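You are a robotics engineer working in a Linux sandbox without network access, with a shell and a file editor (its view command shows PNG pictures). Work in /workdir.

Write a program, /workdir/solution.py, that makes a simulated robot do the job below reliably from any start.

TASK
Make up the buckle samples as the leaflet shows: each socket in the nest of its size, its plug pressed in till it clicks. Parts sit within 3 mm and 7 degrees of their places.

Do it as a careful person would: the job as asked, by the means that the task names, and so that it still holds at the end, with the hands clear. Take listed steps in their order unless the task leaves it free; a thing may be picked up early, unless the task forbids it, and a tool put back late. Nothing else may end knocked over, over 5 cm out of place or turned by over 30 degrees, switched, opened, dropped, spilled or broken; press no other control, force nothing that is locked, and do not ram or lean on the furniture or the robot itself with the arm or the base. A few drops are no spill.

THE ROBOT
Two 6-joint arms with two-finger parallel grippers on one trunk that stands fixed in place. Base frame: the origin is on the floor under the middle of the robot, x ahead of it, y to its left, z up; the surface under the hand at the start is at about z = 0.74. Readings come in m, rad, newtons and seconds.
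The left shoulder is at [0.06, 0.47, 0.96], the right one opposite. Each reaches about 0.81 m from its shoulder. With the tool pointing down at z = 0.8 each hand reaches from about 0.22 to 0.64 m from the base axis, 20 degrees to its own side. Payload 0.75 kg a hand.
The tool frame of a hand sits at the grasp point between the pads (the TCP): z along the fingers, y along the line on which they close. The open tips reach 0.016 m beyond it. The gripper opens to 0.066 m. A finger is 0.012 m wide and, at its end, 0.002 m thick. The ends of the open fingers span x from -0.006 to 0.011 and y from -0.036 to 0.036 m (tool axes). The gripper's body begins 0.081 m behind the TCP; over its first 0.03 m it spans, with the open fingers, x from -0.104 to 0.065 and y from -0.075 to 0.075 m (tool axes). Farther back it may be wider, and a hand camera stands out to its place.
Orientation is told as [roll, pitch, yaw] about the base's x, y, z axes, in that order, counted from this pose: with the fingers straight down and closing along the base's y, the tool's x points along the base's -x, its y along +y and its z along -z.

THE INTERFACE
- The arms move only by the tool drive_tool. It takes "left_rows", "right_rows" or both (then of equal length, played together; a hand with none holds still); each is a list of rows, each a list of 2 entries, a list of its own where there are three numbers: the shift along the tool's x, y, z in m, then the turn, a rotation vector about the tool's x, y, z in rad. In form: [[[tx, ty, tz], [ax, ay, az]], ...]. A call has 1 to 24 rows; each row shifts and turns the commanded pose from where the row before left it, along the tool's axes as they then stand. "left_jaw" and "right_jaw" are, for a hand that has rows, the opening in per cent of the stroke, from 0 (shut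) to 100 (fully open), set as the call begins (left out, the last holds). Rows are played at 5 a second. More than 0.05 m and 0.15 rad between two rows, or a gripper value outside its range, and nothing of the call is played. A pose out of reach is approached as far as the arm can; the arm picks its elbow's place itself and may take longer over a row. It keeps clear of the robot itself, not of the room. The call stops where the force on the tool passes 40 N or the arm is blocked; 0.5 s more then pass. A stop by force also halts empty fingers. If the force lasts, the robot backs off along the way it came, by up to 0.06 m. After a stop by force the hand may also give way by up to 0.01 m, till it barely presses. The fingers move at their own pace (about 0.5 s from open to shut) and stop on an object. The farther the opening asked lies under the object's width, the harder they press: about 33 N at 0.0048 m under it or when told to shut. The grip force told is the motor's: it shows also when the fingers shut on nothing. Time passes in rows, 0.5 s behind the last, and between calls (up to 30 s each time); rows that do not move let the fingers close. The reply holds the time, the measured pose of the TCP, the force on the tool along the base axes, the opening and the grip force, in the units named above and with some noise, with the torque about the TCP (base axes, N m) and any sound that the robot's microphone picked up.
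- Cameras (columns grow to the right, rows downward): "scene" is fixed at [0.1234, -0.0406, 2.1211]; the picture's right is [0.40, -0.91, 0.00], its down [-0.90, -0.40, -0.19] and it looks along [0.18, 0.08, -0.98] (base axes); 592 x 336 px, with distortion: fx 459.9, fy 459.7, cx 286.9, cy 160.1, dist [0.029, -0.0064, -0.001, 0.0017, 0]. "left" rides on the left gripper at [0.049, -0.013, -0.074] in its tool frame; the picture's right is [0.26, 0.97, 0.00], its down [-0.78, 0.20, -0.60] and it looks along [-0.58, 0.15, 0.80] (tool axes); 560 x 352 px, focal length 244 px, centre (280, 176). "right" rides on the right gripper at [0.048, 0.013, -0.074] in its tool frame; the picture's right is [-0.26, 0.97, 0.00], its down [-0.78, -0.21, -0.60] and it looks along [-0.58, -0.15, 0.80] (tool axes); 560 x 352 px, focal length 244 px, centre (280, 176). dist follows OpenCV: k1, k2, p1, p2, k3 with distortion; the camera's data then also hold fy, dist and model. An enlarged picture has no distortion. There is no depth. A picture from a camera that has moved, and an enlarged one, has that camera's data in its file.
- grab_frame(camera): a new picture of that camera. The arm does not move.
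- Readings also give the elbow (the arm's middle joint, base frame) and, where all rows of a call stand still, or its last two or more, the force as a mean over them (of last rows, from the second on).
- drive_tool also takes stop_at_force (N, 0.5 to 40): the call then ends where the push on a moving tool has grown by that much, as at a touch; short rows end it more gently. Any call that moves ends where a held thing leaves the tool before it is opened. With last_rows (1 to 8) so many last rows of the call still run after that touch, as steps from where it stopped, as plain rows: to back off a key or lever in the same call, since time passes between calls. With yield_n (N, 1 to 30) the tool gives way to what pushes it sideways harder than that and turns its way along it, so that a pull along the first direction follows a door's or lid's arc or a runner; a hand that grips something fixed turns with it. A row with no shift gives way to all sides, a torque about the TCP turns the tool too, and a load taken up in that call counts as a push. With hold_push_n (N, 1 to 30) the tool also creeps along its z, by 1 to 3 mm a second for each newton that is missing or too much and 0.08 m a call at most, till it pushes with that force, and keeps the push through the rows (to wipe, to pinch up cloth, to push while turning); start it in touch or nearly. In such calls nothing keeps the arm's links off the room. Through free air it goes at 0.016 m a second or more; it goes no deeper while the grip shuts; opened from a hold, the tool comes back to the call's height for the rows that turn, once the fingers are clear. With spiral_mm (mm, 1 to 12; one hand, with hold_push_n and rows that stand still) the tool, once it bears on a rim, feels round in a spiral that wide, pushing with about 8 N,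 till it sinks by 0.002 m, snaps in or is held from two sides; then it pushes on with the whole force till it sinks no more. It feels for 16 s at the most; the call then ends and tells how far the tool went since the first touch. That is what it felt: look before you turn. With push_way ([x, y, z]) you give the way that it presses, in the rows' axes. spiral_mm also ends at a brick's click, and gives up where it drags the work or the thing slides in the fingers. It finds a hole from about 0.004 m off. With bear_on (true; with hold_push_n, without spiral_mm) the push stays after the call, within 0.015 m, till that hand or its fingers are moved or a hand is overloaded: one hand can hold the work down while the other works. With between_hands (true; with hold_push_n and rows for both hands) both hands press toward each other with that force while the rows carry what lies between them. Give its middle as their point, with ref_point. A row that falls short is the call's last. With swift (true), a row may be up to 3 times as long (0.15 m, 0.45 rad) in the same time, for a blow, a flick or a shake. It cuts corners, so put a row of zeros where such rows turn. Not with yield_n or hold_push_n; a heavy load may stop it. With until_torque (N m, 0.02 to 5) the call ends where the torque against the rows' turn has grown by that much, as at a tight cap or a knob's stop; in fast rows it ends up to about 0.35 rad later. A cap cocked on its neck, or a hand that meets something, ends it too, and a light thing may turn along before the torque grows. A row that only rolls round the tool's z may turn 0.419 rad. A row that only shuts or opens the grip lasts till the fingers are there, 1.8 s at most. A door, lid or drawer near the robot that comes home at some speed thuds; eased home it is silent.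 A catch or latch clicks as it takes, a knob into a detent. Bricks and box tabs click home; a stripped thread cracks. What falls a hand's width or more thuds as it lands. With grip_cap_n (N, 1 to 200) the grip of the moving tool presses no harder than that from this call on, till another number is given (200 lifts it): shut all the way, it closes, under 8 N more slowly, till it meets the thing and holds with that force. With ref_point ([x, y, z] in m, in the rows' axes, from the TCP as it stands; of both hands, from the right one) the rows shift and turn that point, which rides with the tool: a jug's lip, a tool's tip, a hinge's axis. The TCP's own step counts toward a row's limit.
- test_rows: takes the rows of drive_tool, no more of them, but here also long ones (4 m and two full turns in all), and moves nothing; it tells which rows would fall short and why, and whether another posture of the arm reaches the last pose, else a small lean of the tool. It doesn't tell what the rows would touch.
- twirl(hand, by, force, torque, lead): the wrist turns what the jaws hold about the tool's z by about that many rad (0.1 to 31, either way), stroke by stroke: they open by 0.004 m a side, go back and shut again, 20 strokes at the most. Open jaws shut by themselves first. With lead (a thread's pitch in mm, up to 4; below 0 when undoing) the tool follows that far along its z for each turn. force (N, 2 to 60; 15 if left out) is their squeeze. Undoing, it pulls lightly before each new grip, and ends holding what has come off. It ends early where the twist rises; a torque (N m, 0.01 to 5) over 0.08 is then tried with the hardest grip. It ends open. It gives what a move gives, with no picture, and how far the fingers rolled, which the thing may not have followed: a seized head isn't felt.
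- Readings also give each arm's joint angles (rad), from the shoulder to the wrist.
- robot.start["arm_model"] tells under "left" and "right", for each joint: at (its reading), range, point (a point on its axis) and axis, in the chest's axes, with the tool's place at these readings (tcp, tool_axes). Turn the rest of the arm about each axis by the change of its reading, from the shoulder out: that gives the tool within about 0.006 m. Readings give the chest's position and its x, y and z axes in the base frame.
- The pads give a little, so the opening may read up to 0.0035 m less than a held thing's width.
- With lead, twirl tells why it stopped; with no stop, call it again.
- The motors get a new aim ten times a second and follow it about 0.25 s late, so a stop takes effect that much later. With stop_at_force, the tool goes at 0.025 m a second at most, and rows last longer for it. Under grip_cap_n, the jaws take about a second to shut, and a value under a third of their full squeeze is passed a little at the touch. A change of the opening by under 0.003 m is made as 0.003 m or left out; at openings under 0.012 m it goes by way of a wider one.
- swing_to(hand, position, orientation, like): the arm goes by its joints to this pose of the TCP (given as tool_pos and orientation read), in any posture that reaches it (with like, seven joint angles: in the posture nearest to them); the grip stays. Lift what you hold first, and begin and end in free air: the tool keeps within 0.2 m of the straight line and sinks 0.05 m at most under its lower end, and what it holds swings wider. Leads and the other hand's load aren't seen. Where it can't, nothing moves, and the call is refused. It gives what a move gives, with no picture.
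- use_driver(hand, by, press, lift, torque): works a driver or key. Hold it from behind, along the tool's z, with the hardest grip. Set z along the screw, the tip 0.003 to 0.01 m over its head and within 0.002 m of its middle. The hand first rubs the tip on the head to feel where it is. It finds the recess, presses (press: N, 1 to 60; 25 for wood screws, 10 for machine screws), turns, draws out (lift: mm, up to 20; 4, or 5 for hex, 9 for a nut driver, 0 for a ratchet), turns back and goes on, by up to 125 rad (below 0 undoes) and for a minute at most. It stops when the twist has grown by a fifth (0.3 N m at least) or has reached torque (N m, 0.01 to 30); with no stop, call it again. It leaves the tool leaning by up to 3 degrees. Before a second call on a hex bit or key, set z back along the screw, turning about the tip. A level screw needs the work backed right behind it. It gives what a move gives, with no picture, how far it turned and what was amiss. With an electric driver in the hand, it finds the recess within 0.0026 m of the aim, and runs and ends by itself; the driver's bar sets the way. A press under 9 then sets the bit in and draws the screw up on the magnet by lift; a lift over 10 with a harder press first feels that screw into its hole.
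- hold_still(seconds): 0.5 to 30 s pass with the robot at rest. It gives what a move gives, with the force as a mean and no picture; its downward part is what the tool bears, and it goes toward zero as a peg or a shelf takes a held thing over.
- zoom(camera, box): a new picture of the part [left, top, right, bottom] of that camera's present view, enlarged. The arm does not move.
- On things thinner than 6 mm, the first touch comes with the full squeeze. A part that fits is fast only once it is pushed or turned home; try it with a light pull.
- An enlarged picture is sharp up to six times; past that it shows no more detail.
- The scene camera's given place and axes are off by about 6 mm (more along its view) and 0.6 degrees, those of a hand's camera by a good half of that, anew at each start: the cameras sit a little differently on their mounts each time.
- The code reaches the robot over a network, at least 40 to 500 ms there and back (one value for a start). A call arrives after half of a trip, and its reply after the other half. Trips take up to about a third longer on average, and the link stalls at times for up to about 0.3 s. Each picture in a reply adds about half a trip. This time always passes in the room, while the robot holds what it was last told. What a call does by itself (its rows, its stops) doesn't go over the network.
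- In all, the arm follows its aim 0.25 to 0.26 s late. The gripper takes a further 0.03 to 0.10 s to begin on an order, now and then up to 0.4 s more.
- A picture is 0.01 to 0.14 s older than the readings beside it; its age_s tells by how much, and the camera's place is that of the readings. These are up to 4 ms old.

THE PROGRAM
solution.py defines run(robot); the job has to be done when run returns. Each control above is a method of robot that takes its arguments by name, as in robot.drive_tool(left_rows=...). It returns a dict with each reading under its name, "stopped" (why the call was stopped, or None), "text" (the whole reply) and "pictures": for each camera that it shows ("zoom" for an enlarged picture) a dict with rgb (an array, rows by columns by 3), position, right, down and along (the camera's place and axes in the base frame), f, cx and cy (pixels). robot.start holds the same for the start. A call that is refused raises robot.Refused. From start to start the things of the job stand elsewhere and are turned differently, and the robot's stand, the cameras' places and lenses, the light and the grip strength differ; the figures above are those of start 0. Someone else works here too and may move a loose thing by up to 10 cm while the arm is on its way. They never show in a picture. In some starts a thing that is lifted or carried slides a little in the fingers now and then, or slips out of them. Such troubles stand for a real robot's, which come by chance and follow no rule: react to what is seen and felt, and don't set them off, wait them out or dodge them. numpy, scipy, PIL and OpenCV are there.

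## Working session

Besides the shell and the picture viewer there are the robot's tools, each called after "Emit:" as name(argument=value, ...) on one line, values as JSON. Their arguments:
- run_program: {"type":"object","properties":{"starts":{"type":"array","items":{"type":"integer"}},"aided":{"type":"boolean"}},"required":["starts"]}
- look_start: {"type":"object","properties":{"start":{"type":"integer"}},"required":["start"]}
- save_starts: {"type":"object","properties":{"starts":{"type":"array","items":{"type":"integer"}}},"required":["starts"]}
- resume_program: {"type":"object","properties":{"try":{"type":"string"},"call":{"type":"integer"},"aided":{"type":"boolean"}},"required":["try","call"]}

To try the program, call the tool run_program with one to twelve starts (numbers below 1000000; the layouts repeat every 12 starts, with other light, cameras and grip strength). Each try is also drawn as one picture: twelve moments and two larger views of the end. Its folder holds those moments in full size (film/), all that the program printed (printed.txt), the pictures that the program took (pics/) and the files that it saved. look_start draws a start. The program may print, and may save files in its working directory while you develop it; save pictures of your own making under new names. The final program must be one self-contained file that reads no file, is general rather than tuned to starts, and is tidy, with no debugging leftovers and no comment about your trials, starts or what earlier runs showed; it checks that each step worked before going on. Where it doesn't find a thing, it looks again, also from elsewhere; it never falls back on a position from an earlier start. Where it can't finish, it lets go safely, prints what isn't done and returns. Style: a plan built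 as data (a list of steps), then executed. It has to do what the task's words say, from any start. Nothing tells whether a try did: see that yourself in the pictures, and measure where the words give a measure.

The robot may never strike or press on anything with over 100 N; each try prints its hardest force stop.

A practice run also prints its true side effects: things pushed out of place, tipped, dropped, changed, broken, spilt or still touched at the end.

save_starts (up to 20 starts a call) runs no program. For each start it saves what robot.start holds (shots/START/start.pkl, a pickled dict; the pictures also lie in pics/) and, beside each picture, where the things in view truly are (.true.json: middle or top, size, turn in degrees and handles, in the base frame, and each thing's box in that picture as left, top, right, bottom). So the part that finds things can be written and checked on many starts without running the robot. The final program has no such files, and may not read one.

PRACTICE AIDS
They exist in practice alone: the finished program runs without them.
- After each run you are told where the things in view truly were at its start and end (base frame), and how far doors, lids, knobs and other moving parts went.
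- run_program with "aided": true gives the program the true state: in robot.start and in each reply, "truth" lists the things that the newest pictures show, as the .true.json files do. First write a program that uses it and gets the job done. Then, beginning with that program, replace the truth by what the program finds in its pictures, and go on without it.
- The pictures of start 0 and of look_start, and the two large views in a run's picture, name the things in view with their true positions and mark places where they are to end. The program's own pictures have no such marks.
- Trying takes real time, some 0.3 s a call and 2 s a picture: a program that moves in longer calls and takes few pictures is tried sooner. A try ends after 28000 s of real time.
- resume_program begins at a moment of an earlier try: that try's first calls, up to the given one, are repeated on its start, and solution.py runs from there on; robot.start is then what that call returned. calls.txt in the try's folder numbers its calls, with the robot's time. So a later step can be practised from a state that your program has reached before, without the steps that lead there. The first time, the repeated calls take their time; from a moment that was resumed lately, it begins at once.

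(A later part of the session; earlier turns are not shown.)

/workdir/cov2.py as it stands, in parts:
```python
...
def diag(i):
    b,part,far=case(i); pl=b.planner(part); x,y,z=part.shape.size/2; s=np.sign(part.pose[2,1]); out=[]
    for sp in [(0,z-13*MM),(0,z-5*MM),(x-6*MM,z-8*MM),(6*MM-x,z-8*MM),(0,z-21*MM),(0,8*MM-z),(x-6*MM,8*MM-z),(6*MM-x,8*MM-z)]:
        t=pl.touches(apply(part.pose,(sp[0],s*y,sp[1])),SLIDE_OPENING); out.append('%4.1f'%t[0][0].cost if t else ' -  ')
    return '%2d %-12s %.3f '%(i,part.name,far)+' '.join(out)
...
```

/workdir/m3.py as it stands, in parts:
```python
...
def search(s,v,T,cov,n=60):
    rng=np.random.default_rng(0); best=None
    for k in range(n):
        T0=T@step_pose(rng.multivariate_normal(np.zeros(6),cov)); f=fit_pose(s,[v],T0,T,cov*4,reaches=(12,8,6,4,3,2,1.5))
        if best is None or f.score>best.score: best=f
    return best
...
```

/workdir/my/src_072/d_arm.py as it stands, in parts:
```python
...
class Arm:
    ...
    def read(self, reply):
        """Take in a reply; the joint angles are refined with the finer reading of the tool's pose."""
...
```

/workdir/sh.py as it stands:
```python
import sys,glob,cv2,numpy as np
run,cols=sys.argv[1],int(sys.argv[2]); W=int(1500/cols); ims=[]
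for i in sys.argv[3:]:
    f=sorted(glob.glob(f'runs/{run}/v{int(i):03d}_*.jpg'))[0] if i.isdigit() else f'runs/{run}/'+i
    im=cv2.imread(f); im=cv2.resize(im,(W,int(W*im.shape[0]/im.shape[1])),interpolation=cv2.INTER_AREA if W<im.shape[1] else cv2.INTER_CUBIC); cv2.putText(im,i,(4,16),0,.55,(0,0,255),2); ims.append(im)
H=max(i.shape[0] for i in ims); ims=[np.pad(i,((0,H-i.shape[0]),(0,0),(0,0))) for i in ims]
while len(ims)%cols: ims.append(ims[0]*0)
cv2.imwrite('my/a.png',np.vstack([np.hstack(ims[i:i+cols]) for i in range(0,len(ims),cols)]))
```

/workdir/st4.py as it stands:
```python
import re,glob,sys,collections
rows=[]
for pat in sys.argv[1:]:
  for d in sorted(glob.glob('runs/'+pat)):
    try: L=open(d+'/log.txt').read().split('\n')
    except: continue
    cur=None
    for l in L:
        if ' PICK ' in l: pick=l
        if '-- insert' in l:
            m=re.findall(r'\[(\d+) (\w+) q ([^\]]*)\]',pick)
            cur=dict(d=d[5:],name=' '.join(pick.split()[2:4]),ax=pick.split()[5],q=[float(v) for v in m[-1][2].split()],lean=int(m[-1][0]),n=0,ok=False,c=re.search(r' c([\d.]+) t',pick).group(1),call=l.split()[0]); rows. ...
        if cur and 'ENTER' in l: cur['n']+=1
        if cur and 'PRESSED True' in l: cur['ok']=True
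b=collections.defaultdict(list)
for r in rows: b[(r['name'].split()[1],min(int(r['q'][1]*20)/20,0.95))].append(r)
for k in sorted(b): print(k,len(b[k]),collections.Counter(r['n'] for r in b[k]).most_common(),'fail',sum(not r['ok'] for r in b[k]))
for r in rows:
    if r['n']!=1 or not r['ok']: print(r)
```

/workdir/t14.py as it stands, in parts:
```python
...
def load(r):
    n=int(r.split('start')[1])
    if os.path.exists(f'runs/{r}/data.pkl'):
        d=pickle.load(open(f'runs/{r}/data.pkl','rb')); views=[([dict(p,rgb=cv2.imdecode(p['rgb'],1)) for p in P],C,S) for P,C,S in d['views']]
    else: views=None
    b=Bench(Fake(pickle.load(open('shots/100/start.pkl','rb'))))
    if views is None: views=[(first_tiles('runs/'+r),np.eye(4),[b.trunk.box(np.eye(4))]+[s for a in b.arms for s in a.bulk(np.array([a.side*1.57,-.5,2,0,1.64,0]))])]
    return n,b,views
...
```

Emit:
run_program(starts=[1200,24001,360002,48003,600004,7205,84006,960007,10808,120009,13210,144011])

```text
start 1200: the program ran to its end; ended at 991 s after 614 calls; force stops 0; side effects: none; picture: runs/072_start1200/film.png
truly, at the start (base frame, m): white buckle socket middle [0.469, 0.38, 0.76], turned -75.0 degrees; red buckle socket middle [0.351, -0.051, 0.761], turned 15.0 degrees; blue buckle socket middle [0.432, 0.101, 0.762], turned 35.0 degrees; green buckle socket middle [0.416, -0.035, 0.764], turned -74.0 degrees; black buckle socket middle [0.622, -0.068, 0.766], turned 150.0 degrees; white buckle plug middle [0.587, 0.053, 0.745], turned 9.0 degrees; red buckle plug middle [0.294, -0.112, 0.746], turned 38.0 degrees; blue buckle plug middle [0.498, -0.265, 0.778], turned -113.0 degrees; green buckle plug middle [0.366, -0.208, 0.777], turned -113.0 degrees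; black buckle plug middle [0.454, -0.246, 0.774], turned -113.0 degrees; plug holder middle [0.41, -0.227, 0.758], turned -113.0 degrees; socket holder middle [0.551, 0.245, 0.748], turned -90.0 degrees
truly, at the end (base frame, m): white buckle socket middle [0.542, 0.132, 0.77], turned -90.0 degrees; red buckle socket middle [0.542, 0.08, 0.771], turned -90.0 degrees; blue buckle socket middle [0.542, 0.021, 0.772], turned 89.0 degrees; green buckle socket middle [0.542, -0.043, 0.774], turned -90.0 degrees; black buckle socket middle [0.542, -0.116, 0.776], turned -90.0 degrees; white buckle plug middle [0.542, 0.132, 0.79], turned 89.0 degrees; red buckle plug middle [0.542, 0.08, 0.791], turned 89.0 degrees; blue buckle plug middle [0.542, 0.021, 0.792], turned -91.0 degrees; green buckle plug middle [0.542, -0.043, 0.793], turned -90.0 degrees; black buckle plug middle [0.542, -0.116, 0.796], turned -90.0 degrees
All five buckles are made up.

start 24001: the program ran to its end; ended at 972 s after 612 calls; force stops 0; side effects: none; picture: runs/072_start24001/film.png
truly, at the start (base frame, m): white buckle socket middle [0.572, 0.309, 0.76], turned 37.0 degrees; red buckle socket middle [0.651, -0.044, 0.761], turned -126.0 degrees; blue buckle socket middle [0.417, 0.047, 0.762], turned 42.0 degrees; green buckle socket middle [0.371, 0.083, 0.764], turned -86.0 degrees; black buckle socket middle [0.632, 0.269, 0.766], turned 72.0 degrees; white buckle plug middle [0.396, -0.315, 0.745], turned 134.0 degrees; red buckle plug middle [0.477, -0.071, 0.746], turned -5.0 degrees; blue buckle plug middle [0.677, -0.281, 0.778], turned -86.0 degrees; green buckle plug middle [0.533, -0.29, 0.777], turned -86.0 degrees; black buckle plug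 middle [0.629, -0.284, 0.774], turned -86.0 degrees; socket holder middle [0.551, 0.195, 0.748], turned -90.0 degrees
truly, at the end (base frame, m): white buckle socket middle [0.542, 0.081, 0.77], turned 90.0 degrees; red buckle socket middle [0.542, 0.029, 0.771], turned 90.0 degrees; blue buckle socket middle [0.542, -0.029, 0.772], turned 91.0 degrees; green buckle socket middle [0.542, -0.093, 0.774], turned -90.0 degrees; black buckle socket middle [0.542, -0.166, 0.776], turned 90.0 degrees; white buckle plug middle [0.542, 0.081, 0.79], turned 90.0 degrees; red buckle plug middle [0.542, 0.029, 0.791], turned 90.0 degrees; blue buckle plug middle [0.542, -0.029, 0.792], turned -89.0 degrees; green buckle plug middle [0.542, -0.093, 0.793], turned -90.0 degrees; black buckle plug middle [0.542, -0.166, 0.796], turned -90.0 degrees
All five buckles are made up.

start 360002: the program ran to its end; ended at 1052 s after 600 calls; force stops 0; side effects: none; picture: runs/072_start360002/film.png
truly, at the start (base frame, m): white buckle socket middle [0.607, 0.077, 0.76], turned -16.0 degrees; red buckle socket middle [0.388, 0.151, 0.761], turned -53.0 degrees; blue buckle socket middle [0.458, 0.097, 0.762], turned -90.0 degrees; green buckle socket middle [0.643, 0.026, 0.764], turned -9.0 degrees; black buckle socket middle [0.329, 0.273, 0.766], turned 25.0 degrees; white buckle plug middle [0.706, -0.212, 0.745], turned -85.0 degrees; red buckle plug middle [0.354, -0.006, 0.746], turned 29.0 degrees; blue buckle plug middle [0.561, -0.257, 0.778], turned -74.0 degrees; green buckle plug middle [0.422, -0.295, 0.777], turned -74.0 degrees; black buckle plug middle [0.514, -0.27, 0.774], turned -74.0 degrees; socket holder middle [0.551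, 0.245, 0.748], turned -90.0 degrees
truly, at the end (base frame, m): white buckle socket middle [0.542, 0.131, 0.77], turned -90.0 degrees; red buckle socket middle [0.542, 0.079, 0.771], turned -90.0 degrees; blue buckle socket middle [0.542, 0.021, 0.772], turned -90.0 degrees; green buckle socket middle [0.542, -0.043, 0.774], turned 90.0 degrees; black buckle socket middle [0.542, -0.115, 0.776], turned -90.0 degrees; white buckle plug middle [0.542, 0.131, 0.79], turned 90.0 degrees; red buckle plug middle [0.542, 0.079, 0.791], turned 90.0 degrees; blue buckle plug middle [0.542, 0.021, 0.792], turned -90.0 degrees; green buckle plug middle [0.542, -0.043, 0.793], turned -90.0 degrees; black buckle plug middle [0.542, -0.115, 0.796], turned -90.0 degrees
All five buckles are made up.

start 48003: the program ran to its end; ended at 1110 s after 648 calls; force stops 0; side effects: none; picture: runs/072_start48003/film.png
truly, at the start (base frame, m): white buckle socket middle [0.43, -0.019, 0.76], turned 54.0 degrees; red buckle socket middle [0.438, 0.129, 0.761], turned 158.0 degrees; blue buckle socket middle [0.506, 0.359, 0.762], turned 36.0 degrees; green buckle socket middle [0.29, 0.099, 0.764], turned 148.0 degrees; black buckle socket middle [0.63, 0.146, 0.766], turned -64.0 degrees; white buckle plug middle [0.621, -0.03, 0.745], turned -165.0 degrees; red buckle plug middle [0.41, -0.256, 0.746], turned 179.0 degrees; blue buckle plug middle [0.661, -0.274, 0.778], turned -102.0 degrees; green buckle plug middle [0.52, -0.243, 0.777], turned -102.0 degrees; black buckle plug middle [0.614, -0.264, 0.774], turned -102.0 degrees; socket holder middle [0.551, 0.245, 0.748], turned -90.0 degrees; plug holder middle [0.567, -0.253, 0.758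], turned -102.0 degrees
truly, at the end (base frame, m): white buckle socket middle [0.542, 0.131, 0.77], turned 90.0 degrees; red buckle socket middle [0.542, 0.079, 0.771], turned 90.0 degrees; blue buckle socket middle [0.542, 0.022, 0.772], turned 90.0 degrees; green buckle socket middle [0.542, -0.043, 0.774], turned -90.0 degrees; black buckle socket middle [0.542, -0.116, 0.776], turned -90.0 degrees; white buckle plug middle [0.542, 0.131, 0.79], turned 90.0 degrees; red buckle plug middle [0.542, 0.079, 0.791], turned 90.0 degrees; blue buckle plug middle [0.542, 0.022, 0.792], turned -90.0 degrees; green buckle plug middle [0.542, -0.043, 0.793], turned -90.0 degrees; black buckle plug middle [0.542, -0.116, 0.796], turned -90.0 degrees
Setback at the white plug into its socket: the white plug is not where it seemed to be.
All five buckles are made up.

start 600004: the program ran to its end; ended at 862 s after 584 calls; force stops 0; side effects: none; picture: runs/072_start600004/film.png
truly, at the start (base frame, m): white buckle socket middle [0.609, 0.065, 0.76], turned -110.0 degrees; red buckle socket middle [0.377, 0.191, 0.761], turned -99.0 degrees; blue buckle socket middle [0.51, 0.368, 0.762], turned -158.0 degrees; green buckle socket middle [0.617, -0.029, 0.764], turned -41.0 degrees; black buckle socket middle [0.472, -0.004, 0.766], turned 112.0 degrees; white buckle plug middle [0.483, -0.102, 0.745], turned 175.0 degrees; red buckle plug middle [0.463, -0.361, 0.746], turned -88.0 degrees; blue buckle plug middle [0.589, -0.244, 0.778], turned -77.0 degrees; green buckle plug middle [0.449, -0.278, 0.777], turned -77.0 degrees; black buckle plug middle [0.542, -0.255, 0.774], turned -77.0 degrees; plug holder middle [0.495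, -0.267, 0.758], turned -77.0 degrees; socket holder middle [0.551, 0.245, 0.748], turned -90.0 degrees
truly, at the end (base frame, m): white buckle socket middle [0.542, 0.131, 0.77], turned -90.0 degrees; red buckle socket middle [0.542, 0.079, 0.771], turned -90.0 degrees; blue buckle socket middle [0.542, 0.021, 0.772], turned -91.0 degrees; green buckle socket middle [0.542, -0.043, 0.774], turned -90.0 degrees; black buckle socket middle [0.542, -0.116, 0.776], turned 90.0 degrees; white buckle plug middle [0.542, 0.131, 0.79], turned 90.0 degrees; red buckle plug middle [0.542, 0.079, 0.791], turned -90.0 degrees; blue buckle plug middle [0.542, 0.021, 0.792], turned -91.0 degrees; green buckle plug middle [0.542, -0.043, 0.793], turned 91.0 degrees; black buckle plug middle [0.542, -0.116, 0.796], turned -90.0 degrees
Setback at the blue plug into its socket: the right hand did not get round the blue plug.
All five buckles are made up.

start 7205: the program ran to its end; ended at 1249 s after 771 calls; force stops 0; side effects: none; picture: runs/072_start7205/film.png
truly, at the start (base frame, m): white buckle socket middle [0.445, -0.025, 0.76], turned 40.0 degrees; red buckle socket middle [0.638, 0.006, 0.761], turned -44.0 degrees; blue buckle socket middle [0.344, 0.075, 0.762], turned 176.0 degrees; green buckle socket middle [0.613, 0.089, 0.764], turned 107.0 degrees; black buckle socket middle [0.287, 0.212, 0.766], turned -26.0 degrees; white buckle plug middle [0.49, -0.271, 0.745], turned 85.0 degrees; red buckle plug middle [0.422, 0.106, 0.746], turned 121.0 degrees; blue buckle plug middle [0.66, -0.174, 0.778], turned -90.0 degrees; green buckle plug middle [0.516, -0.174, 0.777], turned -90.0 degrees; black buckle plug middle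 [0.612, -0.174, 0.774], turned -90.0 degrees; plug holder middle [0.564, -0.174, 0.758], turned -90.0 degrees; socket holder middle [0.551, 0.295, 0.748], turned -90.0 degrees
truly, at the end (base frame, m): white buckle socket middle [0.542, 0.181, 0.77], turned 90.0 degrees; red buckle socket middle [0.542, 0.13, 0.771], turned -90.0 degrees; blue buckle socket middle [0.542, 0.072, 0.772], turned 90.0 degrees; green buckle socket middle [0.542, 0.007, 0.774], turned -90.0 degrees; black buckle socket middle [0.542, -0.066, 0.776], turned -90.0 degrees; white buckle plug middle [0.542, 0.181, 0.79], turned 90.0 degrees; red buckle plug middle [0.542, 0.13, 0.791], turned 89.0 degrees; blue buckle plug middle [0.542, 0.072, 0.792], turned -90.0 degrees; green buckle plug middle [0.542, 0.007, 0.793], turned -90.0 degrees; black buckle plug middle [0.542, -0.066, 0.796], turned -90.0 degrees
Setback at the green plug into its socket: the green plug did not go in.
All five buckles are made up.

start 84006: the program ran to its end; ended at 1126 s after 595 calls; force stops 0; side effects: none; picture: runs/072_start84006/film.png
truly, at the start (base frame, m): white buckle socket middle [0.61, 0.13, 0.76], turned 150.0 degrees; red buckle socket middle [0.671, 0.15, 0.761], turned 143.0 degrees; blue buckle socket middle [0.463, 0.028, 0.762], turned -54.0 degrees; green buckle socket middle [0.37, 0.273, 0.764], turned 132.0 degrees; black buckle socket middle [0.352, 0.129, 0.766], turned 31.0 degrees; white buckle plug middle [0.383, -0.27, 0.745], turned 10.0 degrees; red buckle plug middle [0.431, -0.096, 0.746], turned -7.0 degrees; blue buckle plug middle [0.645, -0.193, 0.778], turned -65.0 degrees; green buckle plug middle [0.515, -0.255, 0.777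], turned -65.0 degrees; black buckle plug middle [0.602, -0.214, 0.774], turned -65.0 degrees; plug holder middle [0.559, -0.234, 0.758], turned -65.0 degrees; socket holder middle [0.551, 0.245, 0.748], turned -90.0 degrees
truly, at the end (base frame, m): white buckle socket middle [0.542, 0.131, 0.77], turned 90.0 degrees; red buckle socket middle [0.542, 0.079, 0.771], turned 90.0 degrees; blue buckle socket middle [0.542, 0.021, 0.772], turned -90.0 degrees; green buckle socket middle [0.542, -0.043, 0.774], turned 90.0 degrees; black buckle socket middle [0.542, -0.116, 0.776], turned 90.0 degrees; white buckle plug middle [0.542, 0.131, 0.79], turned 90.0 degrees; red buckle plug middle [0.542, 0.079, 0.791], turned 90.0 degrees; blue buckle plug middle [0.542, 0.021, 0.792], turned -90.0 degrees; green buckle plug middle [0.542, -0.043, 0.793], turned -90.0 degrees; black buckle plug middle [0.542, -0.116, 0.796], turned -90.0 degrees
All five buckles are made up.

start 960007: the program ran to its end; ended at 997 s after 607 calls; force stops 0; side effects: none; picture: runs/072_start960007/film.png
truly, at the start (base frame, m): white buckle socket middle [0.374, 0.113, 0.76], turned 83.0 degrees; red buckle socket middle [0.663, 0.412, 0.761], turned -76.0 degrees; blue buckle socket middle [0.452, 0.398, 0.762], turned -11.0 degrees; green buckle socket middle [0.455, 0.205, 0.764], turned 30.0 degrees; black buckle socket middle [0.404, 0.055, 0.766], turned -151.0 degrees; white buckle plug middle [0.636, -0.057, 0.745], turned 74.0 degrees; red buckle plug middle [0.425, -0.102, 0.746], turned -31.0 degrees; blue buckle plug middle [0.633, -0.223, 0.778], turned -88.0 degrees; green buckle plug middle [0.489, -0.227, 0.777], turned -88.0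 degrees; black buckle plug middle [0.585, -0.224, 0.774], turned -88.0 degrees; socket holder middle [0.551, 0.295, 0.748], turned -90.0 degrees; plug holder middle [0.537, -0.226, 0.758], turned -88.0 degrees
truly, at the end (base frame, m): white buckle socket middle [0.542, 0.181, 0.77], turned 90.0 degrees; red buckle socket middle [0.542, 0.13, 0.771], turned -90.0 degrees; blue buckle socket middle [0.542, 0.072, 0.772], turned -90.0 degrees; green buckle socket middle [0.542, 0.008, 0.774], turned 90.0 degrees; black buckle socket middle [0.542, -0.066, 0.776], turned -90.0 degrees; white buckle plug middle [0.542, 0.181, 0.79], turned 90.0 degrees; red buckle plug middle [0.542, 0.13, 0.791], turned 90.0 degrees; blue buckle plug middle [0.542, 0.072, 0.792], turned -91.0 degrees; green buckle plug middle [0.542, 0.008, 0.793], turned -90.0 degrees; black buckle plug middle [0.542, -0.066, 0.796], turned -90.0 degrees
Setback at the white plug into its socket: the white plug is not where it seemed to be.
All five buckles are made up.

start 10808: the program ran to its end; ended at 859 s after 546 calls; force stops 0; side effects: none; picture: runs/072_start10808/film.png
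truly, at the start (base frame, m): white buckle socket middle [0.442, 0.211, 0.76], turned -57.0 degrees; red buckle socket middle [0.317, 0.389, 0.761], turned -161.0 degrees; blue buckle socket middle [0.656, 0.212, 0.762], turned -163.0 degrees; green buckle socket middle [0.649, 0.491, 0.764], turned -88.0 degrees; black buckle socket middle [0.316, 0.16, 0.766], turned -41.0 degrees; white buckle plug middle [0.476, 0.282, 0.745], turned 141.0 degrees; red buckle plug middle [0.363, 0.045, 0.746], turned 124.0 degrees; blue buckle plug middle [0.648, -0.018, 0.778], turned -67.0 degrees; green buckle plug middle [0.515, -0.074, 0.777], turned -67.0 degrees; black buckle plug middle [0.604, -0.037, 0.774], turned -67.0 degrees; socket holder middle [0.529, 0.429, 0.748], turned -71.0 degrees; plug holder middle [0.559, -0.056, 0.758], turned -67.0 degrees
truly, at the end (base frame, m): white buckle socket middle [0.542, 0.331, 0.77], turned -90.0 degrees; red buckle socket middle [0.542, 0.28, 0.771], turned 90.0 degrees; blue buckle socket middle [0.542, 0.221, 0.772], turned 90.0 degrees; green buckle socket middle [0.542, 0.157, 0.774], turned -90.0 degrees; black buckle socket middle [0.542, 0.084, 0.776], turned 90.0 degrees; white buckle plug middle [0.542, 0.331, 0.79], turned 90.0 degrees; red buckle plug middle [0.542, 0.28, 0.791], turned 90.0 degrees; blue buckle plug middle [0.542, 0.221, 0.792], turned -90.0 degrees; green buckle plug middle [0.542, 0.157, 0.793], turned -90.0 degrees; black buckle plug middle [0.542, 0.084, 0.796], turned -90.0 degrees
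All five buckles are made up.

start 120009: the program ran to its end; ended at 896 s after 572 calls; force stops 0; side effects: none; picture: runs/072_start120009/film.png
truly, at the start (base frame, m): white buckle socket middle [0.476, 0.266, 0.76], turned 179.0 degrees; red buckle socket middle [0.597, 0.3, 0.761], turned 127.0 degrees; blue buckle socket middle [0.358, 0.261, 0.762], turned 176.0 degrees; green buckle socket middle [0.408, 0.143, 0.764], turned -155.0 degrees; black buckle socket middle [0.593, 0.098, 0.766], turned -87.0 degrees; white buckle plug middle [0.45, -0.174, 0.745], turned -60.0 degrees; red buckle plug middle [0.432, -0.094, 0.746], turned -103.0 degrees; blue buckle plug middle [0.641, -0.369, 0.778], turned -119.0 degrees; green buckle plug middle [0.515, -0.3, 0.777], turned -119.0 degrees; black buckle plug middle [0.599, -0.346, 0.774], turned -119.0 degrees; plug holder middle [0.557, -0.323, 0.758], turned -119.0 degrees; socket holder middle [0.551, 0.195, 0.748], turned -90.0 degrees
truly, at the end (base frame, m): white buckle socket middle [0.542, 0.081, 0.77], turned -90.0 degrees; red buckle socket middle [0.542, 0.029, 0.771], turned 90.0 degrees; blue buckle socket middle [0.542, -0.029, 0.772], turned -90.0 degrees; green buckle socket middle [0.542, -0.092, 0.774], turned -90.0 degrees; black buckle socket middle [0.542, -0.166, 0.776], turned -90.0 degrees; white buckle plug middle [0.542, 0.081, 0.79], turned 89.0 degrees; red buckle plug middle [0.542, 0.029, 0.791], turned 90.0 degrees; blue buckle plug middle [0.542, -0.029, 0.792], turned -90.0 degrees; green buckle plug middle [0.542, -0.092, 0.793], turned -90.0 degrees; black buckle plug middle [0.542, -0.166, 0.796], turned -90.0 degrees
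All five buckles are made up.

start 13210: the program ran to its end; ended at 827 s after 548 calls; force stops 0; side effects: none; picture: runs/072_start13210/film.png
truly, at the start (base frame, m): white buckle socket middle [0.427, -0.108, 0.76], turned 36.0 degrees; red buckle socket middle [0.348, 0.152, 0.761], turned -126.0 degrees; blue buckle socket middle [0.454, 0.091, 0.762], turned -60.0 degrees; green buckle socket middle [0.29, 0.151, 0.764], turned -110.0 degrees; black buckle socket middle [0.628, -0.13, 0.766], turned 4.0 degrees; white buckle plug middle [0.498, -0.231, 0.745], turned -91.0 degrees; red buckle plug middle [0.388, -0.218, 0.746], turned 34.0 degrees; blue buckle plug middle [0.61, -0.351, 0.778], turned -101.0 degrees; green buckle plug middle [0.469, -0.323, 0.777], turned -101.0 degrees; black buckle plug middle [0.563, -0.341, 0.774], turned -101.0 degrees; plug holder middle [0.516, -0.332, 0.758], turned -101.0 degrees; socket holder middle [0.551, 0.195, 0.748], turned -90.0 degrees
truly, at the end (base frame, m): white buckle socket middle [0.542, 0.082, 0.77], turned 90.0 degrees; red buckle socket middle [0.542, 0.03, 0.771], turned 89.0 degrees; blue buckle socket middle [0.542, -0.029, 0.772], turned -90.0 degrees; green buckle socket middle [0.542, -0.092, 0.774], turned -90.0 degrees; black buckle socket middle [0.542, -0.166, 0.776], turned 90.0 degrees; white buckle plug middle [0.542, 0.082, 0.79], turned 90.0 degrees; red buckle plug middle [0.542, 0.03, 0.791], turned 89.0 degrees; blue buckle plug middle [0.542, -0.029, 0.792], turned -90.0 degrees; green buckle plug middle [0.542, -0.092, 0.793], turned -90.0 degrees; black buckle plug middle [0.542, -0.166, 0.796], turned -90.0 degrees
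All five buckles are made up.

start 144011: the program ran to its end; ended at 935 s after 550 calls; force stops 0; side effects: none; picture: runs/072_start144011/film.png
truly, at the start (base frame, m): white buckle socket middle [0.309, 0.193, 0.76], turned 27.0 degrees; red buckle socket middle [0.401, 0.06, 0.761], turned -25.0 degrees; blue buckle socket middle [0.447, -0.023, 0.762], turned 112.0 degrees; green buckle socket middle [0.657, 0.1, 0.764], turned 96.0 degrees; black buckle socket middle [0.447, 0.156, 0.766], turned -166.0 degrees; white buckle plug middle [0.389, -0.117, 0.745], turned -157.0 degrees; red buckle plug middle [0.515, -0.275, 0.746], turned -84.0 degrees; blue buckle plug middle [0.683, -0.159, 0.778], turned -82.0 degrees; green buckle plug middle [0.54, -0.18, 0.777], turned -82.0 degrees; black buckle plug middle [0.635, -0.166, 0.774], turned -82.0 degrees; socket holder middle [0.551, 0.295, 0.748], turned -90.0 degrees; plug holder middle [0.588, -0.173, 0.758], turned -82.0 degrees
truly, at the end (base frame, m): white buckle socket middle [0.542, 0.181, 0.77], turned 90.0 degrees; red buckle socket middle [0.542, 0.129, 0.771], turned -90.0 degrees; blue buckle socket middle [0.542, 0.071, 0.772], turned 90.0 degrees; green buckle socket middle [0.542, 0.008, 0.774], turned -90.0 degrees; black buckle socket middle [0.542, -0.066, 0.776], turned 90.0 degrees; white buckle plug middle [0.542, 0.181, 0.79], turned 90.0 degrees; red buckle plug middle [0.542, 0.129, 0.791], turned 90.0 degrees; blue buckle plug middle [0.542, 0.071, 0.792], turned -90.0 degrees; green buckle plug middle [0.542, 0.008, 0.793], turned -90.0 degrees; black buckle plug middle [0.542, -0.066, 0.796], turned -90.0 degrees
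All five buckles are made up.
```

```bash
cd /workdir; python3 st4.py '072*' | tail -6 | cut -c1-220; n=$(grep -n "did not go in" runs/072_start7205/log.txt | head -1 | cut -d: -f1); grep -n "PICK green plug" runs/072_start7205/log.txt | cut -c1-190; s=$(grep -n "PICK green plug" runs/072_start7205/log.txt | head -1 | cut -d: -f1); sed -n "$s,${n}p" runs/072_start7205/log.txt | grep -v "see_held fit\|search fixture" | cut -c1-130 | head -64
```

```text
('socket', 0.75) 6 [(1, 6)] fail 0
('socket', 0.8) 5 [(1, 5)] fail 0
('socket', 0.85) 18 [(1, 18)] fail 0
('socket', 0.9) 4 [(1, 4)] fail 0
('socket', 0.95) 27 [(1, 27)] fail 0
{'d': '072_start7205', 'name': 'green plug', 'ax': 'E', 'q': [1.1, 0.82, -0.94, 0.91, -1.67], 'lean': 50, 'n': 7, 'ok': False, 'c': '1.4', 'call': 'c473'}
307:c461 PICK green plug right E skew0 op+12 [50 hi q 0.66 1.80 -1.59 0.58 -0.96] [50 hi q 1.10 0.82 -0.94 0.91 -1.67] c1.4 t0.0 at [ 0.518 -0.168  0.777] up 2
442:c621 PICK green plug left E skew0 op+12 [40 hi q 0.86 1.45 0.84 1.04 1.03] [50 lo q 1.01 0.98 0.99 0.85 -1.54] c0.9 t0.0 at [0.424 0.115 0.746] up 1
c461 PICK green plug right E skew0 op+12 [50 hi q 0.66 1.80 -1.59 0.58 -0.96] [50 hi q 1.10 0.82 -0.94 0.91 -1.67] c1.4 t0.0 at [ 
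c464    v146 see search green plug 0.92 388 [10.8 5.6 0.5 | -0.7 0.2 1.2]
c464 -- take real 997 cpu 125
c466    v147 see search green plug 0.93 388 [1.1 2.1 -1.8 | 0.4 0.2 0.3]
c468   home_in [-0.4 0.7 -0.1 | -0.3 0.1 -0.1]
c470   home_in [-1.1 -0.2 0.6 | 0.2 -0.2 -0.1]
c471   jaws 0.0 -> 46.8, 27 N
c473    v149 see_held search green plug 0.82 517 [0.0 0.3 -0.4 | -0.1 -0.1 -0.0]
c473 -- insert real 1010 cpu 126
c477    v151 see_held search green plug 0.83 516 [0.1 -0.1 -0.2 | -0.1 0.1 0.0]
c479    v153 see_mouth search green socket 0.24 308 [-0.5 -2.4 -0.1 | 6.5 -0.4 0.3]
c481    v155 see_held search green plug 0.83 515 [0.0 -0.0 0.0 | -0.0 -0.0 -0.0]
c483    v157 see_mouth search green socket 0.24 174 [0.0 1.8 0.2 | -5.0 -0.3 0.5]
c485   home_in [0.6 0.3 -0.5 | 0.0 0.1 0.3]
c486   forced [-0.  0. -2.] miss [ 1.3 -3.2  0.9] read [-2.3, -3.8, 5.8] 
c487   forced [-0.4 -0.3 -2. ] miss [ 0.3 -2.3  0.8] read [-0.4, 0.2, 4.9] 
c488   forced [-0.9 -0.4 -2. ] miss [ 0.4 -1.6  0.9] read [-2.4, -6.9, 6.8] 
c489   forced [-1.5 -0.5 -2. ] miss [-0.4 -1.1  1.1] read [-1.0, -4.0, 6.3] 
c490   forced [-1.5 -0.4 -2. ] miss [-0.5  0.6  0.9] read [-3.9, -9.7, 7.3] 
c491   forced [-1.5 -0.3 -2. ] miss [-0.5  0.6  0.7] read [3.6, 3.2, 3.9] 
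c492   forced [-1.5 -0.2 -2. ] miss [-1.   1.6  1. ] read [-4.4, -10.5, 6.7] 
c493   forced [-1.5  0.1 -2. ] miss [-0.6  3.1  1.3] read [1.0, -0.3, 5.5] 
c493   ENTER False slant 10
c496    v159 see_held search green plug 0.82 515 [-0.0 -0.0 0.0 | -0.1 -0.0 0.0]
c498    v161 see_mouth search green socket 0.27 210 [0.0 1.9 0.2 | -5.3 -0.2 0.4]
c499   home_in [0.5 -0.2 -0.2 | -0.1 0.0 0.2]
c500   forced [-0.  0. -2.] miss [-1.8 -1.9 -8.1] read [-3.4, -4.5, 2.4] 
c500   ENTER True slant 10
c501   forced [-0. -0. -4.] miss [ -8.5  -4.2 -34.7] read [-4.3, -7.1, 5.5] 
c502   forced [ -0.  -0. -10.] miss [ -6.7  -5.6 -34.9] read [0.0, -0.6, 12.8] 
c503   forced [ -0.  -0. -15.] miss [ -6.5  -5.7 -34.9] read [0.9, -0.6, 16.1] 
c504   forced [ -0.  -0. -20.] miss [ -6.3  -5.5 -35.1] read [-1.0, -4.9, 22.1] 
c505   forced [ -0.  -0. -25.] miss [ -5.9  -5.5 -35.3] read [-2.5, -3.8, 26.4] 
c506   forced [ -0.  -0. -30.] miss [ -5.6  -5.3 -35.5] read [-5.1, -10.8, 30.1] 
c507   PRESSED False
c510    v163 see_held search green plug 0.82 515 [-0.0 -0.1 0.1 | -0.3 0.1 0.0]
c512    v165 see_mouth search green socket 0.24 230 [-0.5 0.9 0.1 | -2.7 -0.2 0.2]
c514   home_in [0.4 0.8 0.7 | 0.0 -0.1 -0.0]
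c515   forced [-0.  0. -2.] miss [-0.3 -0.6 -4.1] read [-3.7, -6.0, 2.7] 
c515   ENTER True slant 10
c516   forced [-0. -0. -4.] miss [ -6.4  -3.6 -34.5] read [-6.3, -12.6, 4.7] 
c517   forced [ -0.  -0. -10.] miss [ -4.4  -4.5 -35. ] read [-6.6, -12.2, 12.1] 
c518   forced [ -0.  -0. -15.] miss [ -4.2  -4.3 -34.8] read [6.8, 7.0, 9.4] 
c519   forced [ -0.  -0. -20.] miss [ -3.8  -4.3 -35.2] read [2.9, 2.5, 20.3] 
c520   forced [ -0.  -0. -25.] miss [ -3.8  -4.5 -35.2] read [3.5, 2.7, 24.2] 
c521   forced [ -0.  -0. -30.] miss [ -3.2  -3.7 -36.1] read [-0.6, -2.4, 30.7] 
c522   PRESSED False
c525    v167 see_held search green plug 0.82 513 [-0.0 -0.3 0.7 | -1.2 0.2 -0.1]
c527    v169 see_mouth search green socket 0.25 225 [-0.3 2.0 0.1 | -5.5 -0.3 0.1]
c531   home_in [0.5 -1.1 3.2 | -0.2 -0.0 -0.0]
c532   forced [-0.  0. -2.] miss [ 1.8 -2.3  0.7] read [-2.6, -3.3, 4.7] 
c533   forced [-0.2 -0.2 -2. ] miss [ 1.5 -1.8  0.7] read [-2.7, -6.5, 5.2] 
c534   forced [-0.6 -0.2 -2. ] miss [ 0.7 -1.7  0.9] read [2.5, 3.9, 3.5] 
c535   forced [-1.2 -0.1 -2. ] miss [0.5 0.1 0.8] read [-4.6, -10.0, 5.3] 
c536   forced [-1.5  0.1 -2. ] miss [1.  1.5 1.1] read [-2.9, -8.3, 5.0] 
c537   forced [-1.5  0.1 -2. ] miss [2.4 4.1 0.8] read [1.6, 2.1, 4.0] 
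c538   forced [-1.5 -0.2 -2. ] miss [2.6 4.4 0.8] read [1.3, 2.5, 3.7] 
c539   forced [-1.5 -0.5 -2. ] miss [2.5 5.8 0.7] read [-0.1, -3.2, 3.4] 
c539   ENTER False slant 10
c542    v171 see_held search green plug 0.80 513 [-0.1 0.0 0.3 | -0.2 -0.1 0.1]
c544    v173 see_mouth search green socket 0.26 261 [-0.7 -0.1 0.4 | 1.0 -0.6 0.1]
c548   home_in [-0.7 -0.6 -0.6 | -0.2 0.4 0.4]
c549   forced [-0.  0. -2.] miss [-1.3 -3.5  2.9] read [-2.9, -7.0, 7.1] 
c550   forced [-0.5  0.  -2. ] miss [-1.2 -1.6  3.1] read [-4.5, -9.4, 6.4] 
```

```bash
cd /workdir; grep -B7 -A8 "take Setback the right hand did not get round" runs/072_start600004/log.txt | cut -c1-170
```

```text
c348 v103 stock t2.7 missing [] eye [0.27 0.13 1.76]
c348 PICK blue plug right F skew0 op+12 [55 lo q 1.13 0.84 0.96 1.45 -1.98] [55 lo q 1.12 0.80 1.06 0.90 -1.55] c1.9 t0.0 at [ 0.589 -0.244  0.778] up 2
c351    v104 see search blue plug 0.86 163 [1.0 -1.8 1.1 | 0.1 -0.2 -0.3]
c351 -- take real 754 cpu 95
c353    v105 see search blue plug 0.85 268 [-0.7 0.3 0.0 | -0.1 -0.0 -0.3]
c356   home_in [0.4 1.0 -0.6 | 0.0 0.2 -0.0]
c363   home_in [3.2 2.4 2.8 | -0.2 0.2 0.4]
c363 !! take Setback the right hand did not get round the blue plug
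c363 !! move Setback the right hand did not get round the blue plug
c363 !! seat Setback the right hand did not get round the blue plug
c363 -- recover real 764 cpu 96
c363 -- let_go real 764 cpu 96
c364   jaws 32.0 -> 32.0, 0 N
c365 -- seat blue plug real 765 cpu 96
c365 -- seat blue socket real 765 cpu 96
c377 v106 stock t2.8 missing [] eye [0.27 0.13 1.76]
```

```bash
cd /workdir; grep -n "green socket\|stock\|HEARD\|!!\|-- finish\|-- recover" runs/072_start7205/log.txt | sed -n '/PICK green socket/,$p' | grep -v "see_held\|see_mouth" | cut -c1-170 | head -36; ls runs/072_start7205 | grep -E "v14[2-6]|v15[23]" | tr '\n' ' '
```

```text
262:c392 PICK green socket left F skew0 op+12 [35 lo q 1.09 0.79 -0.56 0.88 1.07] fetch c4.7 t0.0 at [0.613 0.094 0.764] up 2
263:c395    v126 see search green socket 0.87 336 [-0.9 0.0 -0.7 | 0.2 -0.2 -0.3]
265:c397    v127 see search green socket 0.87 359 [0.0 0.1 0.8 | -0.1 0.1 0.0]
276:c422 v132 stock t3.0 missing [] eye [ 0.28 -0.12  1.78]
277:c422 PICK green socket left E skew0 op+12 [50 hi q 1.01 1.09 -1.01 1.09 -1.26] [50 hi q 1.04 0.99 1.03 0.83 1.55] c1.8 t0.0 at [ 0.38  -0.04   0.764] up 2
278:c425    v133 see search green socket 0.89 474 [-0.8 0.5 0.0 | 0.3 0.0 0.1]
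280:c427    v134 see search green socket 0.89 476 [-0.2 -0.1 0.0 | -0.0 0.1 -0.0]
303:c450    v144 see search green socket 0.88 317 [0.3 0.7 -0.9 | 0.1 0.1 0.2]
305:c450 -- seat green socket real 971 cpu 121
306:c461 v145 stock t2.6 missing [] eye [ 0.28 -0.12  1.78]
422:c592 !! insert Setback the green plug did not go in
423:c592 !! insert Setback the green plug did not go in
424:c592 !! move Setback the green plug did not go in
425:c592 !! seat Setback the green plug did not go in
426:c592 -- recover real 1182 cpu 135
435:c603 -- seat green socket real 1197 cpu 137
436:c603 -- finish real 1197 cpu 137
437:c603 PICK green socket left E skew40 op+0 [30 lo q 0.96 0.94 0.05 0.72 -0.10] fetch c0.1 t0.0 at [0.542 0.012 0.774] up 2
440:c611    v185 see search green socket 0.88 349 [0.4 0.8 -0.9 | -0.1 0.1 0.0]
441:c621 v186 stock t3.1 missing [] eye [ 0.28 -0.12  1.78]
468:c648   HEARD : snap
477:c663 v201 stock t2.3 missing [] eye [ 0.28 -0.12  1.78]
492:c690 v208 stock t2.0 missing [] eye [ 0.28 -0.12  1.78]
522:c732 v221 stock t1.3 missing [] eye [ 0.28 -0.12  1.78]
549:c763   HEARD : snap
v142.pkl v142_fixture.jpg v143.pkl v143_fixture.jpg v144.pkl v144_green_socket.jpg v145_top.jpg v146.pkl v146_green_plug.jpg v152.pkl v152_fixture.jpg v153.pkl v153_green_socket.jpg 
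```

```bash
cd /workdir; python3 sh.py 072_start7205 3 144 151 152 153 161 185; sed -n 310,330p runs/072_start7205/log.txt | grep fixture
```

```text
c478    v152 see search fixture 0.73 46 [-1.3 -4.3 -2.2 | -0.4 -0.1 0.0]
c482    v156 see search fixture 0.69 46 [-1.7 -5.1 -2.8 | -0.4 -0.1 0.1]
```

View /workdir/my/a.png

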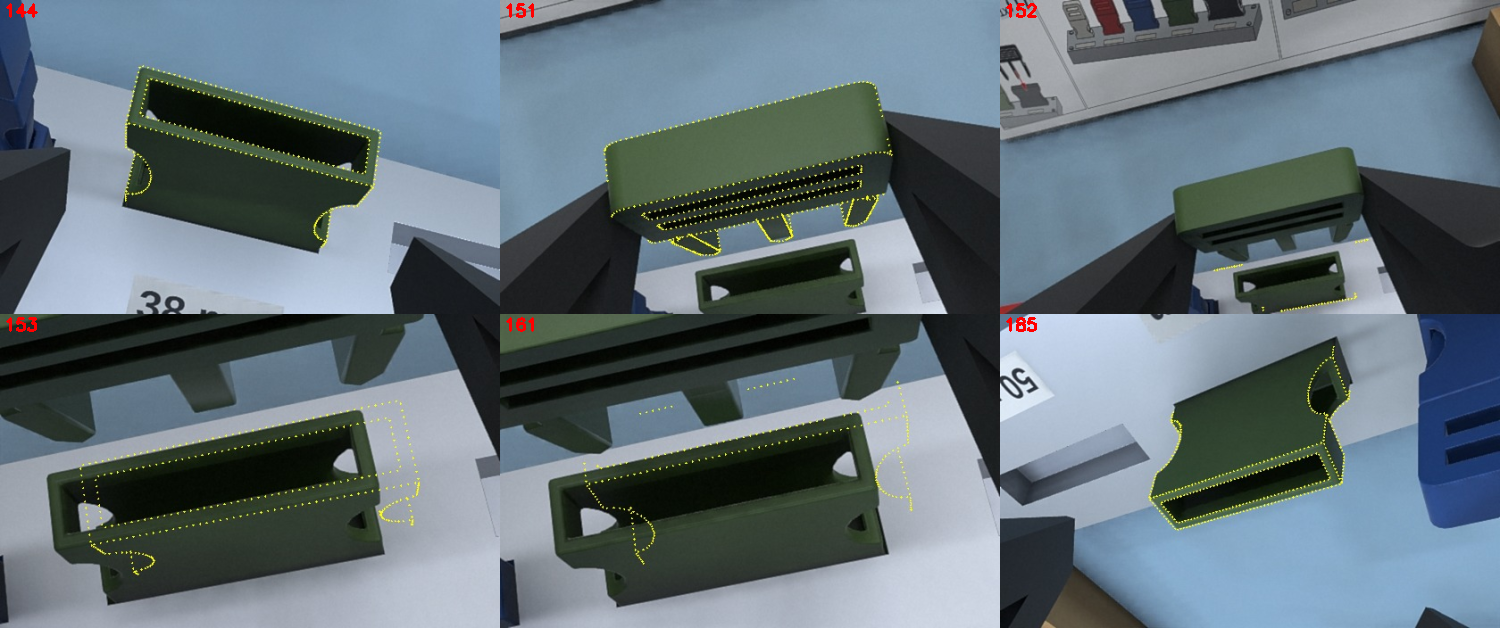

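```bash
cd /workdir; grep -E "offsets|PICK| see search| see_mouth|TRUE" runs/072_start7205/log.txt | awk '/PICK/{r=($5=="right")} /offsets/||r' | cut -c1-150 | sed -n 1,46p; python3 - <<'E'
import pickle,glob,re,numpy as np
for f in sorted(glob.glob('/workdir/runs/072_start7205/state*.pkl'),key=lambda f:int(re.findall(r'state(\d+)',f)[0])):
    s=pickle.load(open(f,'rb')); print(f.split('/')[-1],(s['arms'][1]['offsets']*1e3).round(0),np.sqrt(np.diag(s['cov'])[6:12]*1e6).round(1)) if s['arms'][1]['held'] else None
E
```

```text
c37 offsets [[-11.0, 3.0, 1.0, 50.0, 4.0, -19.0], [-26.0, -3.0, -16.0, 89.0, 27.0, 29.0]] [0.5337 0.0548 0.7511]
c94 PICK white plug right E skew0 op+12 [0 hi q 0.76 1.45 -0.00 0.93 0.51] fetch c4.1 t0.0 at [ 0.492 -0.266  0.745] up 1
c96    v33 see search white plug 0.76 460 [3.0 1.1 2.0 | -0.2 1.3 0.1]
c98    v34 see search white plug 0.67 495 [1.9 -0.0 -2.6 | -0.3 0.3 -0.1]
c323 PICK blue plug right E skew0 op+12 [50 lo q 0.94 1.18 -1.11 0.51 1.47] fetch c5.7 t0.0 at [ 0.661 -0.168  0.778] up 2
c326    v104 see search blue plug 0.84 337 [13.3 4.3 8.0 | -1.7 0.1 2.4]
c328    v105 see search blue plug 0.86 157 [-0.3 1.2 -0.4 | -0.1 0.1 0.3]
c461 PICK green plug right E skew0 op+12 [50 hi q 0.66 1.80 -1.59 0.58 -0.96] [50 hi q 1.10 0.82 -0.94 0.91 -1.67] c1.4 t0.0 at [ 0.518 -0.168  0.777]
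c464    v146 see search green plug 0.92 388 [10.8 5.6 0.5 | -0.7 0.2 1.2]
c466    v147 see search green plug 0.93 388 [1.1 2.1 -1.8 | 0.4 0.2 0.3]
c478    v152 see search fixture 0.73 46 [-1.3 -4.3 -2.2 | -0.4 -0.1 0.0]
c479    v153 see_mouth search green socket 0.24 308 [-0.5 -2.4 -0.1 | 6.5 -0.4 0.3]
c482    v156 see search fixture 0.69 46 [-1.7 -5.1 -2.8 | -0.4 -0.1 0.1]
c483    v157 see_mouth search green socket 0.24 174 [0.0 1.8 0.2 | -5.0 -0.3 0.5]
c497    v160 see search fixture 0.73 44 [-1.4 -4.6 -2.5 | -0.4 -0.1 0.1]
c498    v161 see_mouth search green socket 0.27 210 [0.0 1.9 0.2 | -5.3 -0.2 0.4]
c511    v164 see search fixture 0.62 45 [-1.3 -4.5 -2.6 | -0.4 -0.1 0.1]
c512    v165 see_mouth search green socket 0.24 230 [-0.5 0.9 0.1 | -2.7 -0.2 0.2]
c526    v168 see search fixture 0.74 46 [-1.4 -4.6 -2.5 | -0.4 -0.1 0.1]
c527    v169 see_mouth search green socket 0.25 225 [-0.3 2.0 0.1 | -5.5 -0.3 0.1]
c543    v172 see search fixture 0.66 51 [-1.6 -4.6 -2.5 | -0.4 -0.1 0.2]
c544    v173 see_mouth search green socket 0.26 261 [-0.7 -0.1 0.4 | 1.0 -0.6 0.1]
c563    v176 see search fixture 0.91 42 [-0.1 -0.9 -0.5 | -0.1 -0.1 0.1]
c564    v177 see_mouth search green socket 0.27 242 [-0.1 -0.6 0.1 | 1.9 -0.1 0.3]
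c579    v180 see search fixture 0.76 53 [-0.1 -1.2 -0.6 | -0.1 -0.1 0.1]
c580    v181 see_mouth search green socket 0.21 193 [0.0 -0.1 0.0 | 0.3 -0.0 0.1]
c690 PICK black socket right F skew0 op+12 [25 lo q 0.92 1.06 0.04 0.73 -0.08] [25 lo q 1.05 0.77 0.41 1.11 -1.13] c0.9 t0.0 at [0.3   0.12  0.766] up
c693    v209 see search black socket 0.83 457 [9.8 -1.2 2.3 | -0.8 -1.0 4.2]
c695    v210 see search black socket 0.88 418 [-0.7 1.3 -0.5 | -0.5 -0.2 -0.0]
c706    v215 see search fixture 0.84 229 [4.0 2.7 -2.7 | 0.0 -0.4 -0.5]
c709    v218 see search fixture 0.79 217 [0.8 -0.1 -0.8 | 0.0 -0.2 -0.1]
c720    v219 see search fixture 0.70 280 [1.1 0.6 -0.9 | 0.0 -0.2 -0.2]
c721    v220 see search black socket 0.84 378 [-0.7 -0.5 -1.1 | 1.4 -0.3 -0.2]
c732 PICK black plug right F skew0 op+12 [40 lo q 1.08 0.80 0.74 1.15 -1.55] [40 lo q 0.94 1.01 0.75 0.96 -1.43] c1.1 t0.0 at [ 0.614 -0.168  0.775] u
c735    v222 see search black plug 0.96 188 [-3.5 1.0 -2.0 | -1.2 0.8 -0.3]
c737    v223 see search black plug 0.91 192 [0.0 0.7 0.2 | -0.3 0.0 0.2]
c747    v228 see search fixture 0.90 377 [-1.0 2.0 1.5 | 0.3 0.0 -0.1]
c748    v229 see_mouth search black socket 0.81 99 [-0.3 0.3 0.3 | -0.4 -0.1 -0.1]
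c751    v232 see search fixture 0.90 327 [-0.0 0.3 -0.3 | 0.1 -0.1 -0.0]
c752    v233 see_mouth search black socket 0.88 134 [-0.2 0.2 0.3 | -0.3 -0.0 0.1]
c767    v234 see search fixture 0.89 288 [1.4 0.0 -1.0 | 0.0 -0.3 -0.1]
c768    v235 see search black plug 0.94 173 [-0.5 -1.2 -0.5 | 1.3 -0.0 -0.0]
state104.pkl [-29.  -0. -18.  90.  28.  28.] [2.3 2.8 4.5 3.9 4.3 4.5]
state333.pkl [-36.   8. -18.  97.  32.  25.] [1.8 2.6 4.1 4.  4.2 4.7]
state473.pkl [-40.   8. -20.  98.  37.  26.] [2.2 2.7 3.4 4.5 4.4 5.1]
state593.pkl [-47.   6. -22.  94.  35.  27.] [1.8 3.1 3.8 4.5 4.2 5. ]
state701.pkl [-48.   7. -20.  97.  40.  31.] [1.7 2.3 3.9 4.  3.8 5.2]
state742.pkl [-44.   7. -27. 106.  43.  24.] [1.7 2.4 4.  3.7 3.7 3.9]
```

```bash
cd /workdir; sed -n 1,22p runs/072_start7205/log.txt | grep -v "^c[0-9]* --" | cut -c1-140; python3 - <<'E'
import pickle,glob,re,numpy as np
np.set_printoptions(linewidth=200,suppress=True)
rows=[]
for d in sorted(glob.glob('/workdir/runs/058_s*')+glob.glob('/workdir/runs/069_s*')+glob.glob('/workdir/runs/072_s*')):
    fs=sorted(glob.glob(d+'/state*.pkl'),key=lambda f:int(re.findall(r'state(\d+)',f)[0]))
    L=open(d+'/log.txt').read(); first=np.array(eval(re.search(r'offsets (\[\[.*?\]\])',L).group(1)))
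    s=pickle.load(open(fs[-1],'rb')); last=np.array([a['offsets'] for a in s['arms']])*1e3
    rows+=[(np.abs(l-f)[:3].max(),d.split('/')[-1],k,l.round(),(l-f).round()) for k,(l,f) in enumerate(zip(last,first))]
print('rms offsets',np.sqrt(np.mean([r[3]**2 for r in rows],0)).round(),'max',np.max([abs(r[3]) for r in rows],0),'rms drift',np.sqrt(np.mean([r[4]**2 for r in rows],0)).round(1))
for r in sorted(rows,key=lambda r:-r[0])[:5]: print(*r[1:])
E
```

```text
c16 v1 stock t5.4 missing [] eye [ 0.28 -0.13  1.78]
c18    v2 calibrate_mount fit fingers 0.90 99 [2.5 -2.1 0.9 | 0.1 0.1 0.0]
c18    v3 calibrate_mount fit fingers 0.90 99 [2.5 -2.1 0.9 | 0.1 0.1 0.0]
c18    v4 calibrate_mount fit fingers 0.90 99 [2.5 -2.1 0.9 | 0.1 0.1 0.0]
c18    v5 calibrate_mount search fingers 0.90 99 [2.5 -2.1 0.9 | 0.1 0.1 0.0]
c19    v6 see search fixture 0.72 1372 [-12.6 -10.6 -3.4 | -2.1 -1.7 0.1]
c21    v7 see search fixture 0.88 1098 [0.6 2.7 3.6 | 0.3 -0.4 0.1]
c24    v8 see search fixture 0.84 1022 [0.4 -0.3 0.6 | 0.0 -0.0 -0.0]
c29    v9 calibrate_mount fit fingers 0.97 99 [-1.3 1.4 0.7 | -0.2 -0.1 0.2]
c29    v10 calibrate_mount fit fingers 0.97 99 [-1.3 1.4 0.7 | -0.2 -0.1 0.2]
c29    v11 calibrate_mount fit fingers 0.97 99 [-1.3 1.4 0.7 | -0.2 -0.1 0.2]
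c29    v12 calibrate_mount search fingers 0.97 99 [-1.3 1.4 0.7 | -0.2 -0.1 0.2]
c30    v13 see search fixture 0.66 1152 [18.4 1.7 -29.6 | 1.6 -4.0 2.1]
c33    v14 see search fixture 0.47 1533 [-15.9 -15.6 10.0 | 1.1 0.6 2.8]
c35    v15 see search fixture 0.66 641 [-7.9 -1.9 -0.3 | -0.5 0.2 0.4]
c37 offsets [[-11.0, 3.0, 1.0, 50.0, 4.0, -19.0], [-26.0, -3.0, -16.0, 89.0, 27.0, 29.0]] [0.5337 0.0548 0.7511]
c44 v16 stock t5.5 missing [] eye [ 0.28 -0.12  1.78]
c51 v17 stock t5.2 missing [] eye [ 0.28 -0.12  1.78]
c51 PICK white socket left E skew0 op+12 [15 lo q 1.00 0.87 0.01 1.01 -0.04] [15 lo q 0.77 1.30 0.19 0.87 -0.70] c0.1 t0.0 at [ 0.445 -0.02 
c54    v18 see search white socket 0.81 326 [-0.4 -0.8 -1.1 | 0.1 0.2 0.4]
rms offsets [17.  3.  8. 46. 26. 36.] max [ 49.  10.  27. 117.  63.  99.] rms drift [4.3 4.  3.8 5.3 4.5 3.9]
058_start209 1 [-49.   2. -16. 110.  49.  22.] [-26.   8.  -8.  25.  25. -14.]
072_start7205 1 [-44.   7. -27. 106.  43.  24.] [-18.  10. -11.  17.  16.  -5.]
069_start221 1 [-47. -10.   7. 117.  47.  39.] [-13.   0.   3.  17.  17. -19.]
058_start211 0 [-30.  -3.  19.  77. -40.  36.] [-2. -2.  8. -3. -1. -2.]
072_start144011 1 [  5.  -5.  12. -15.   9.  25.] [-0. -7.  7. -7. -2.  3.]
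```

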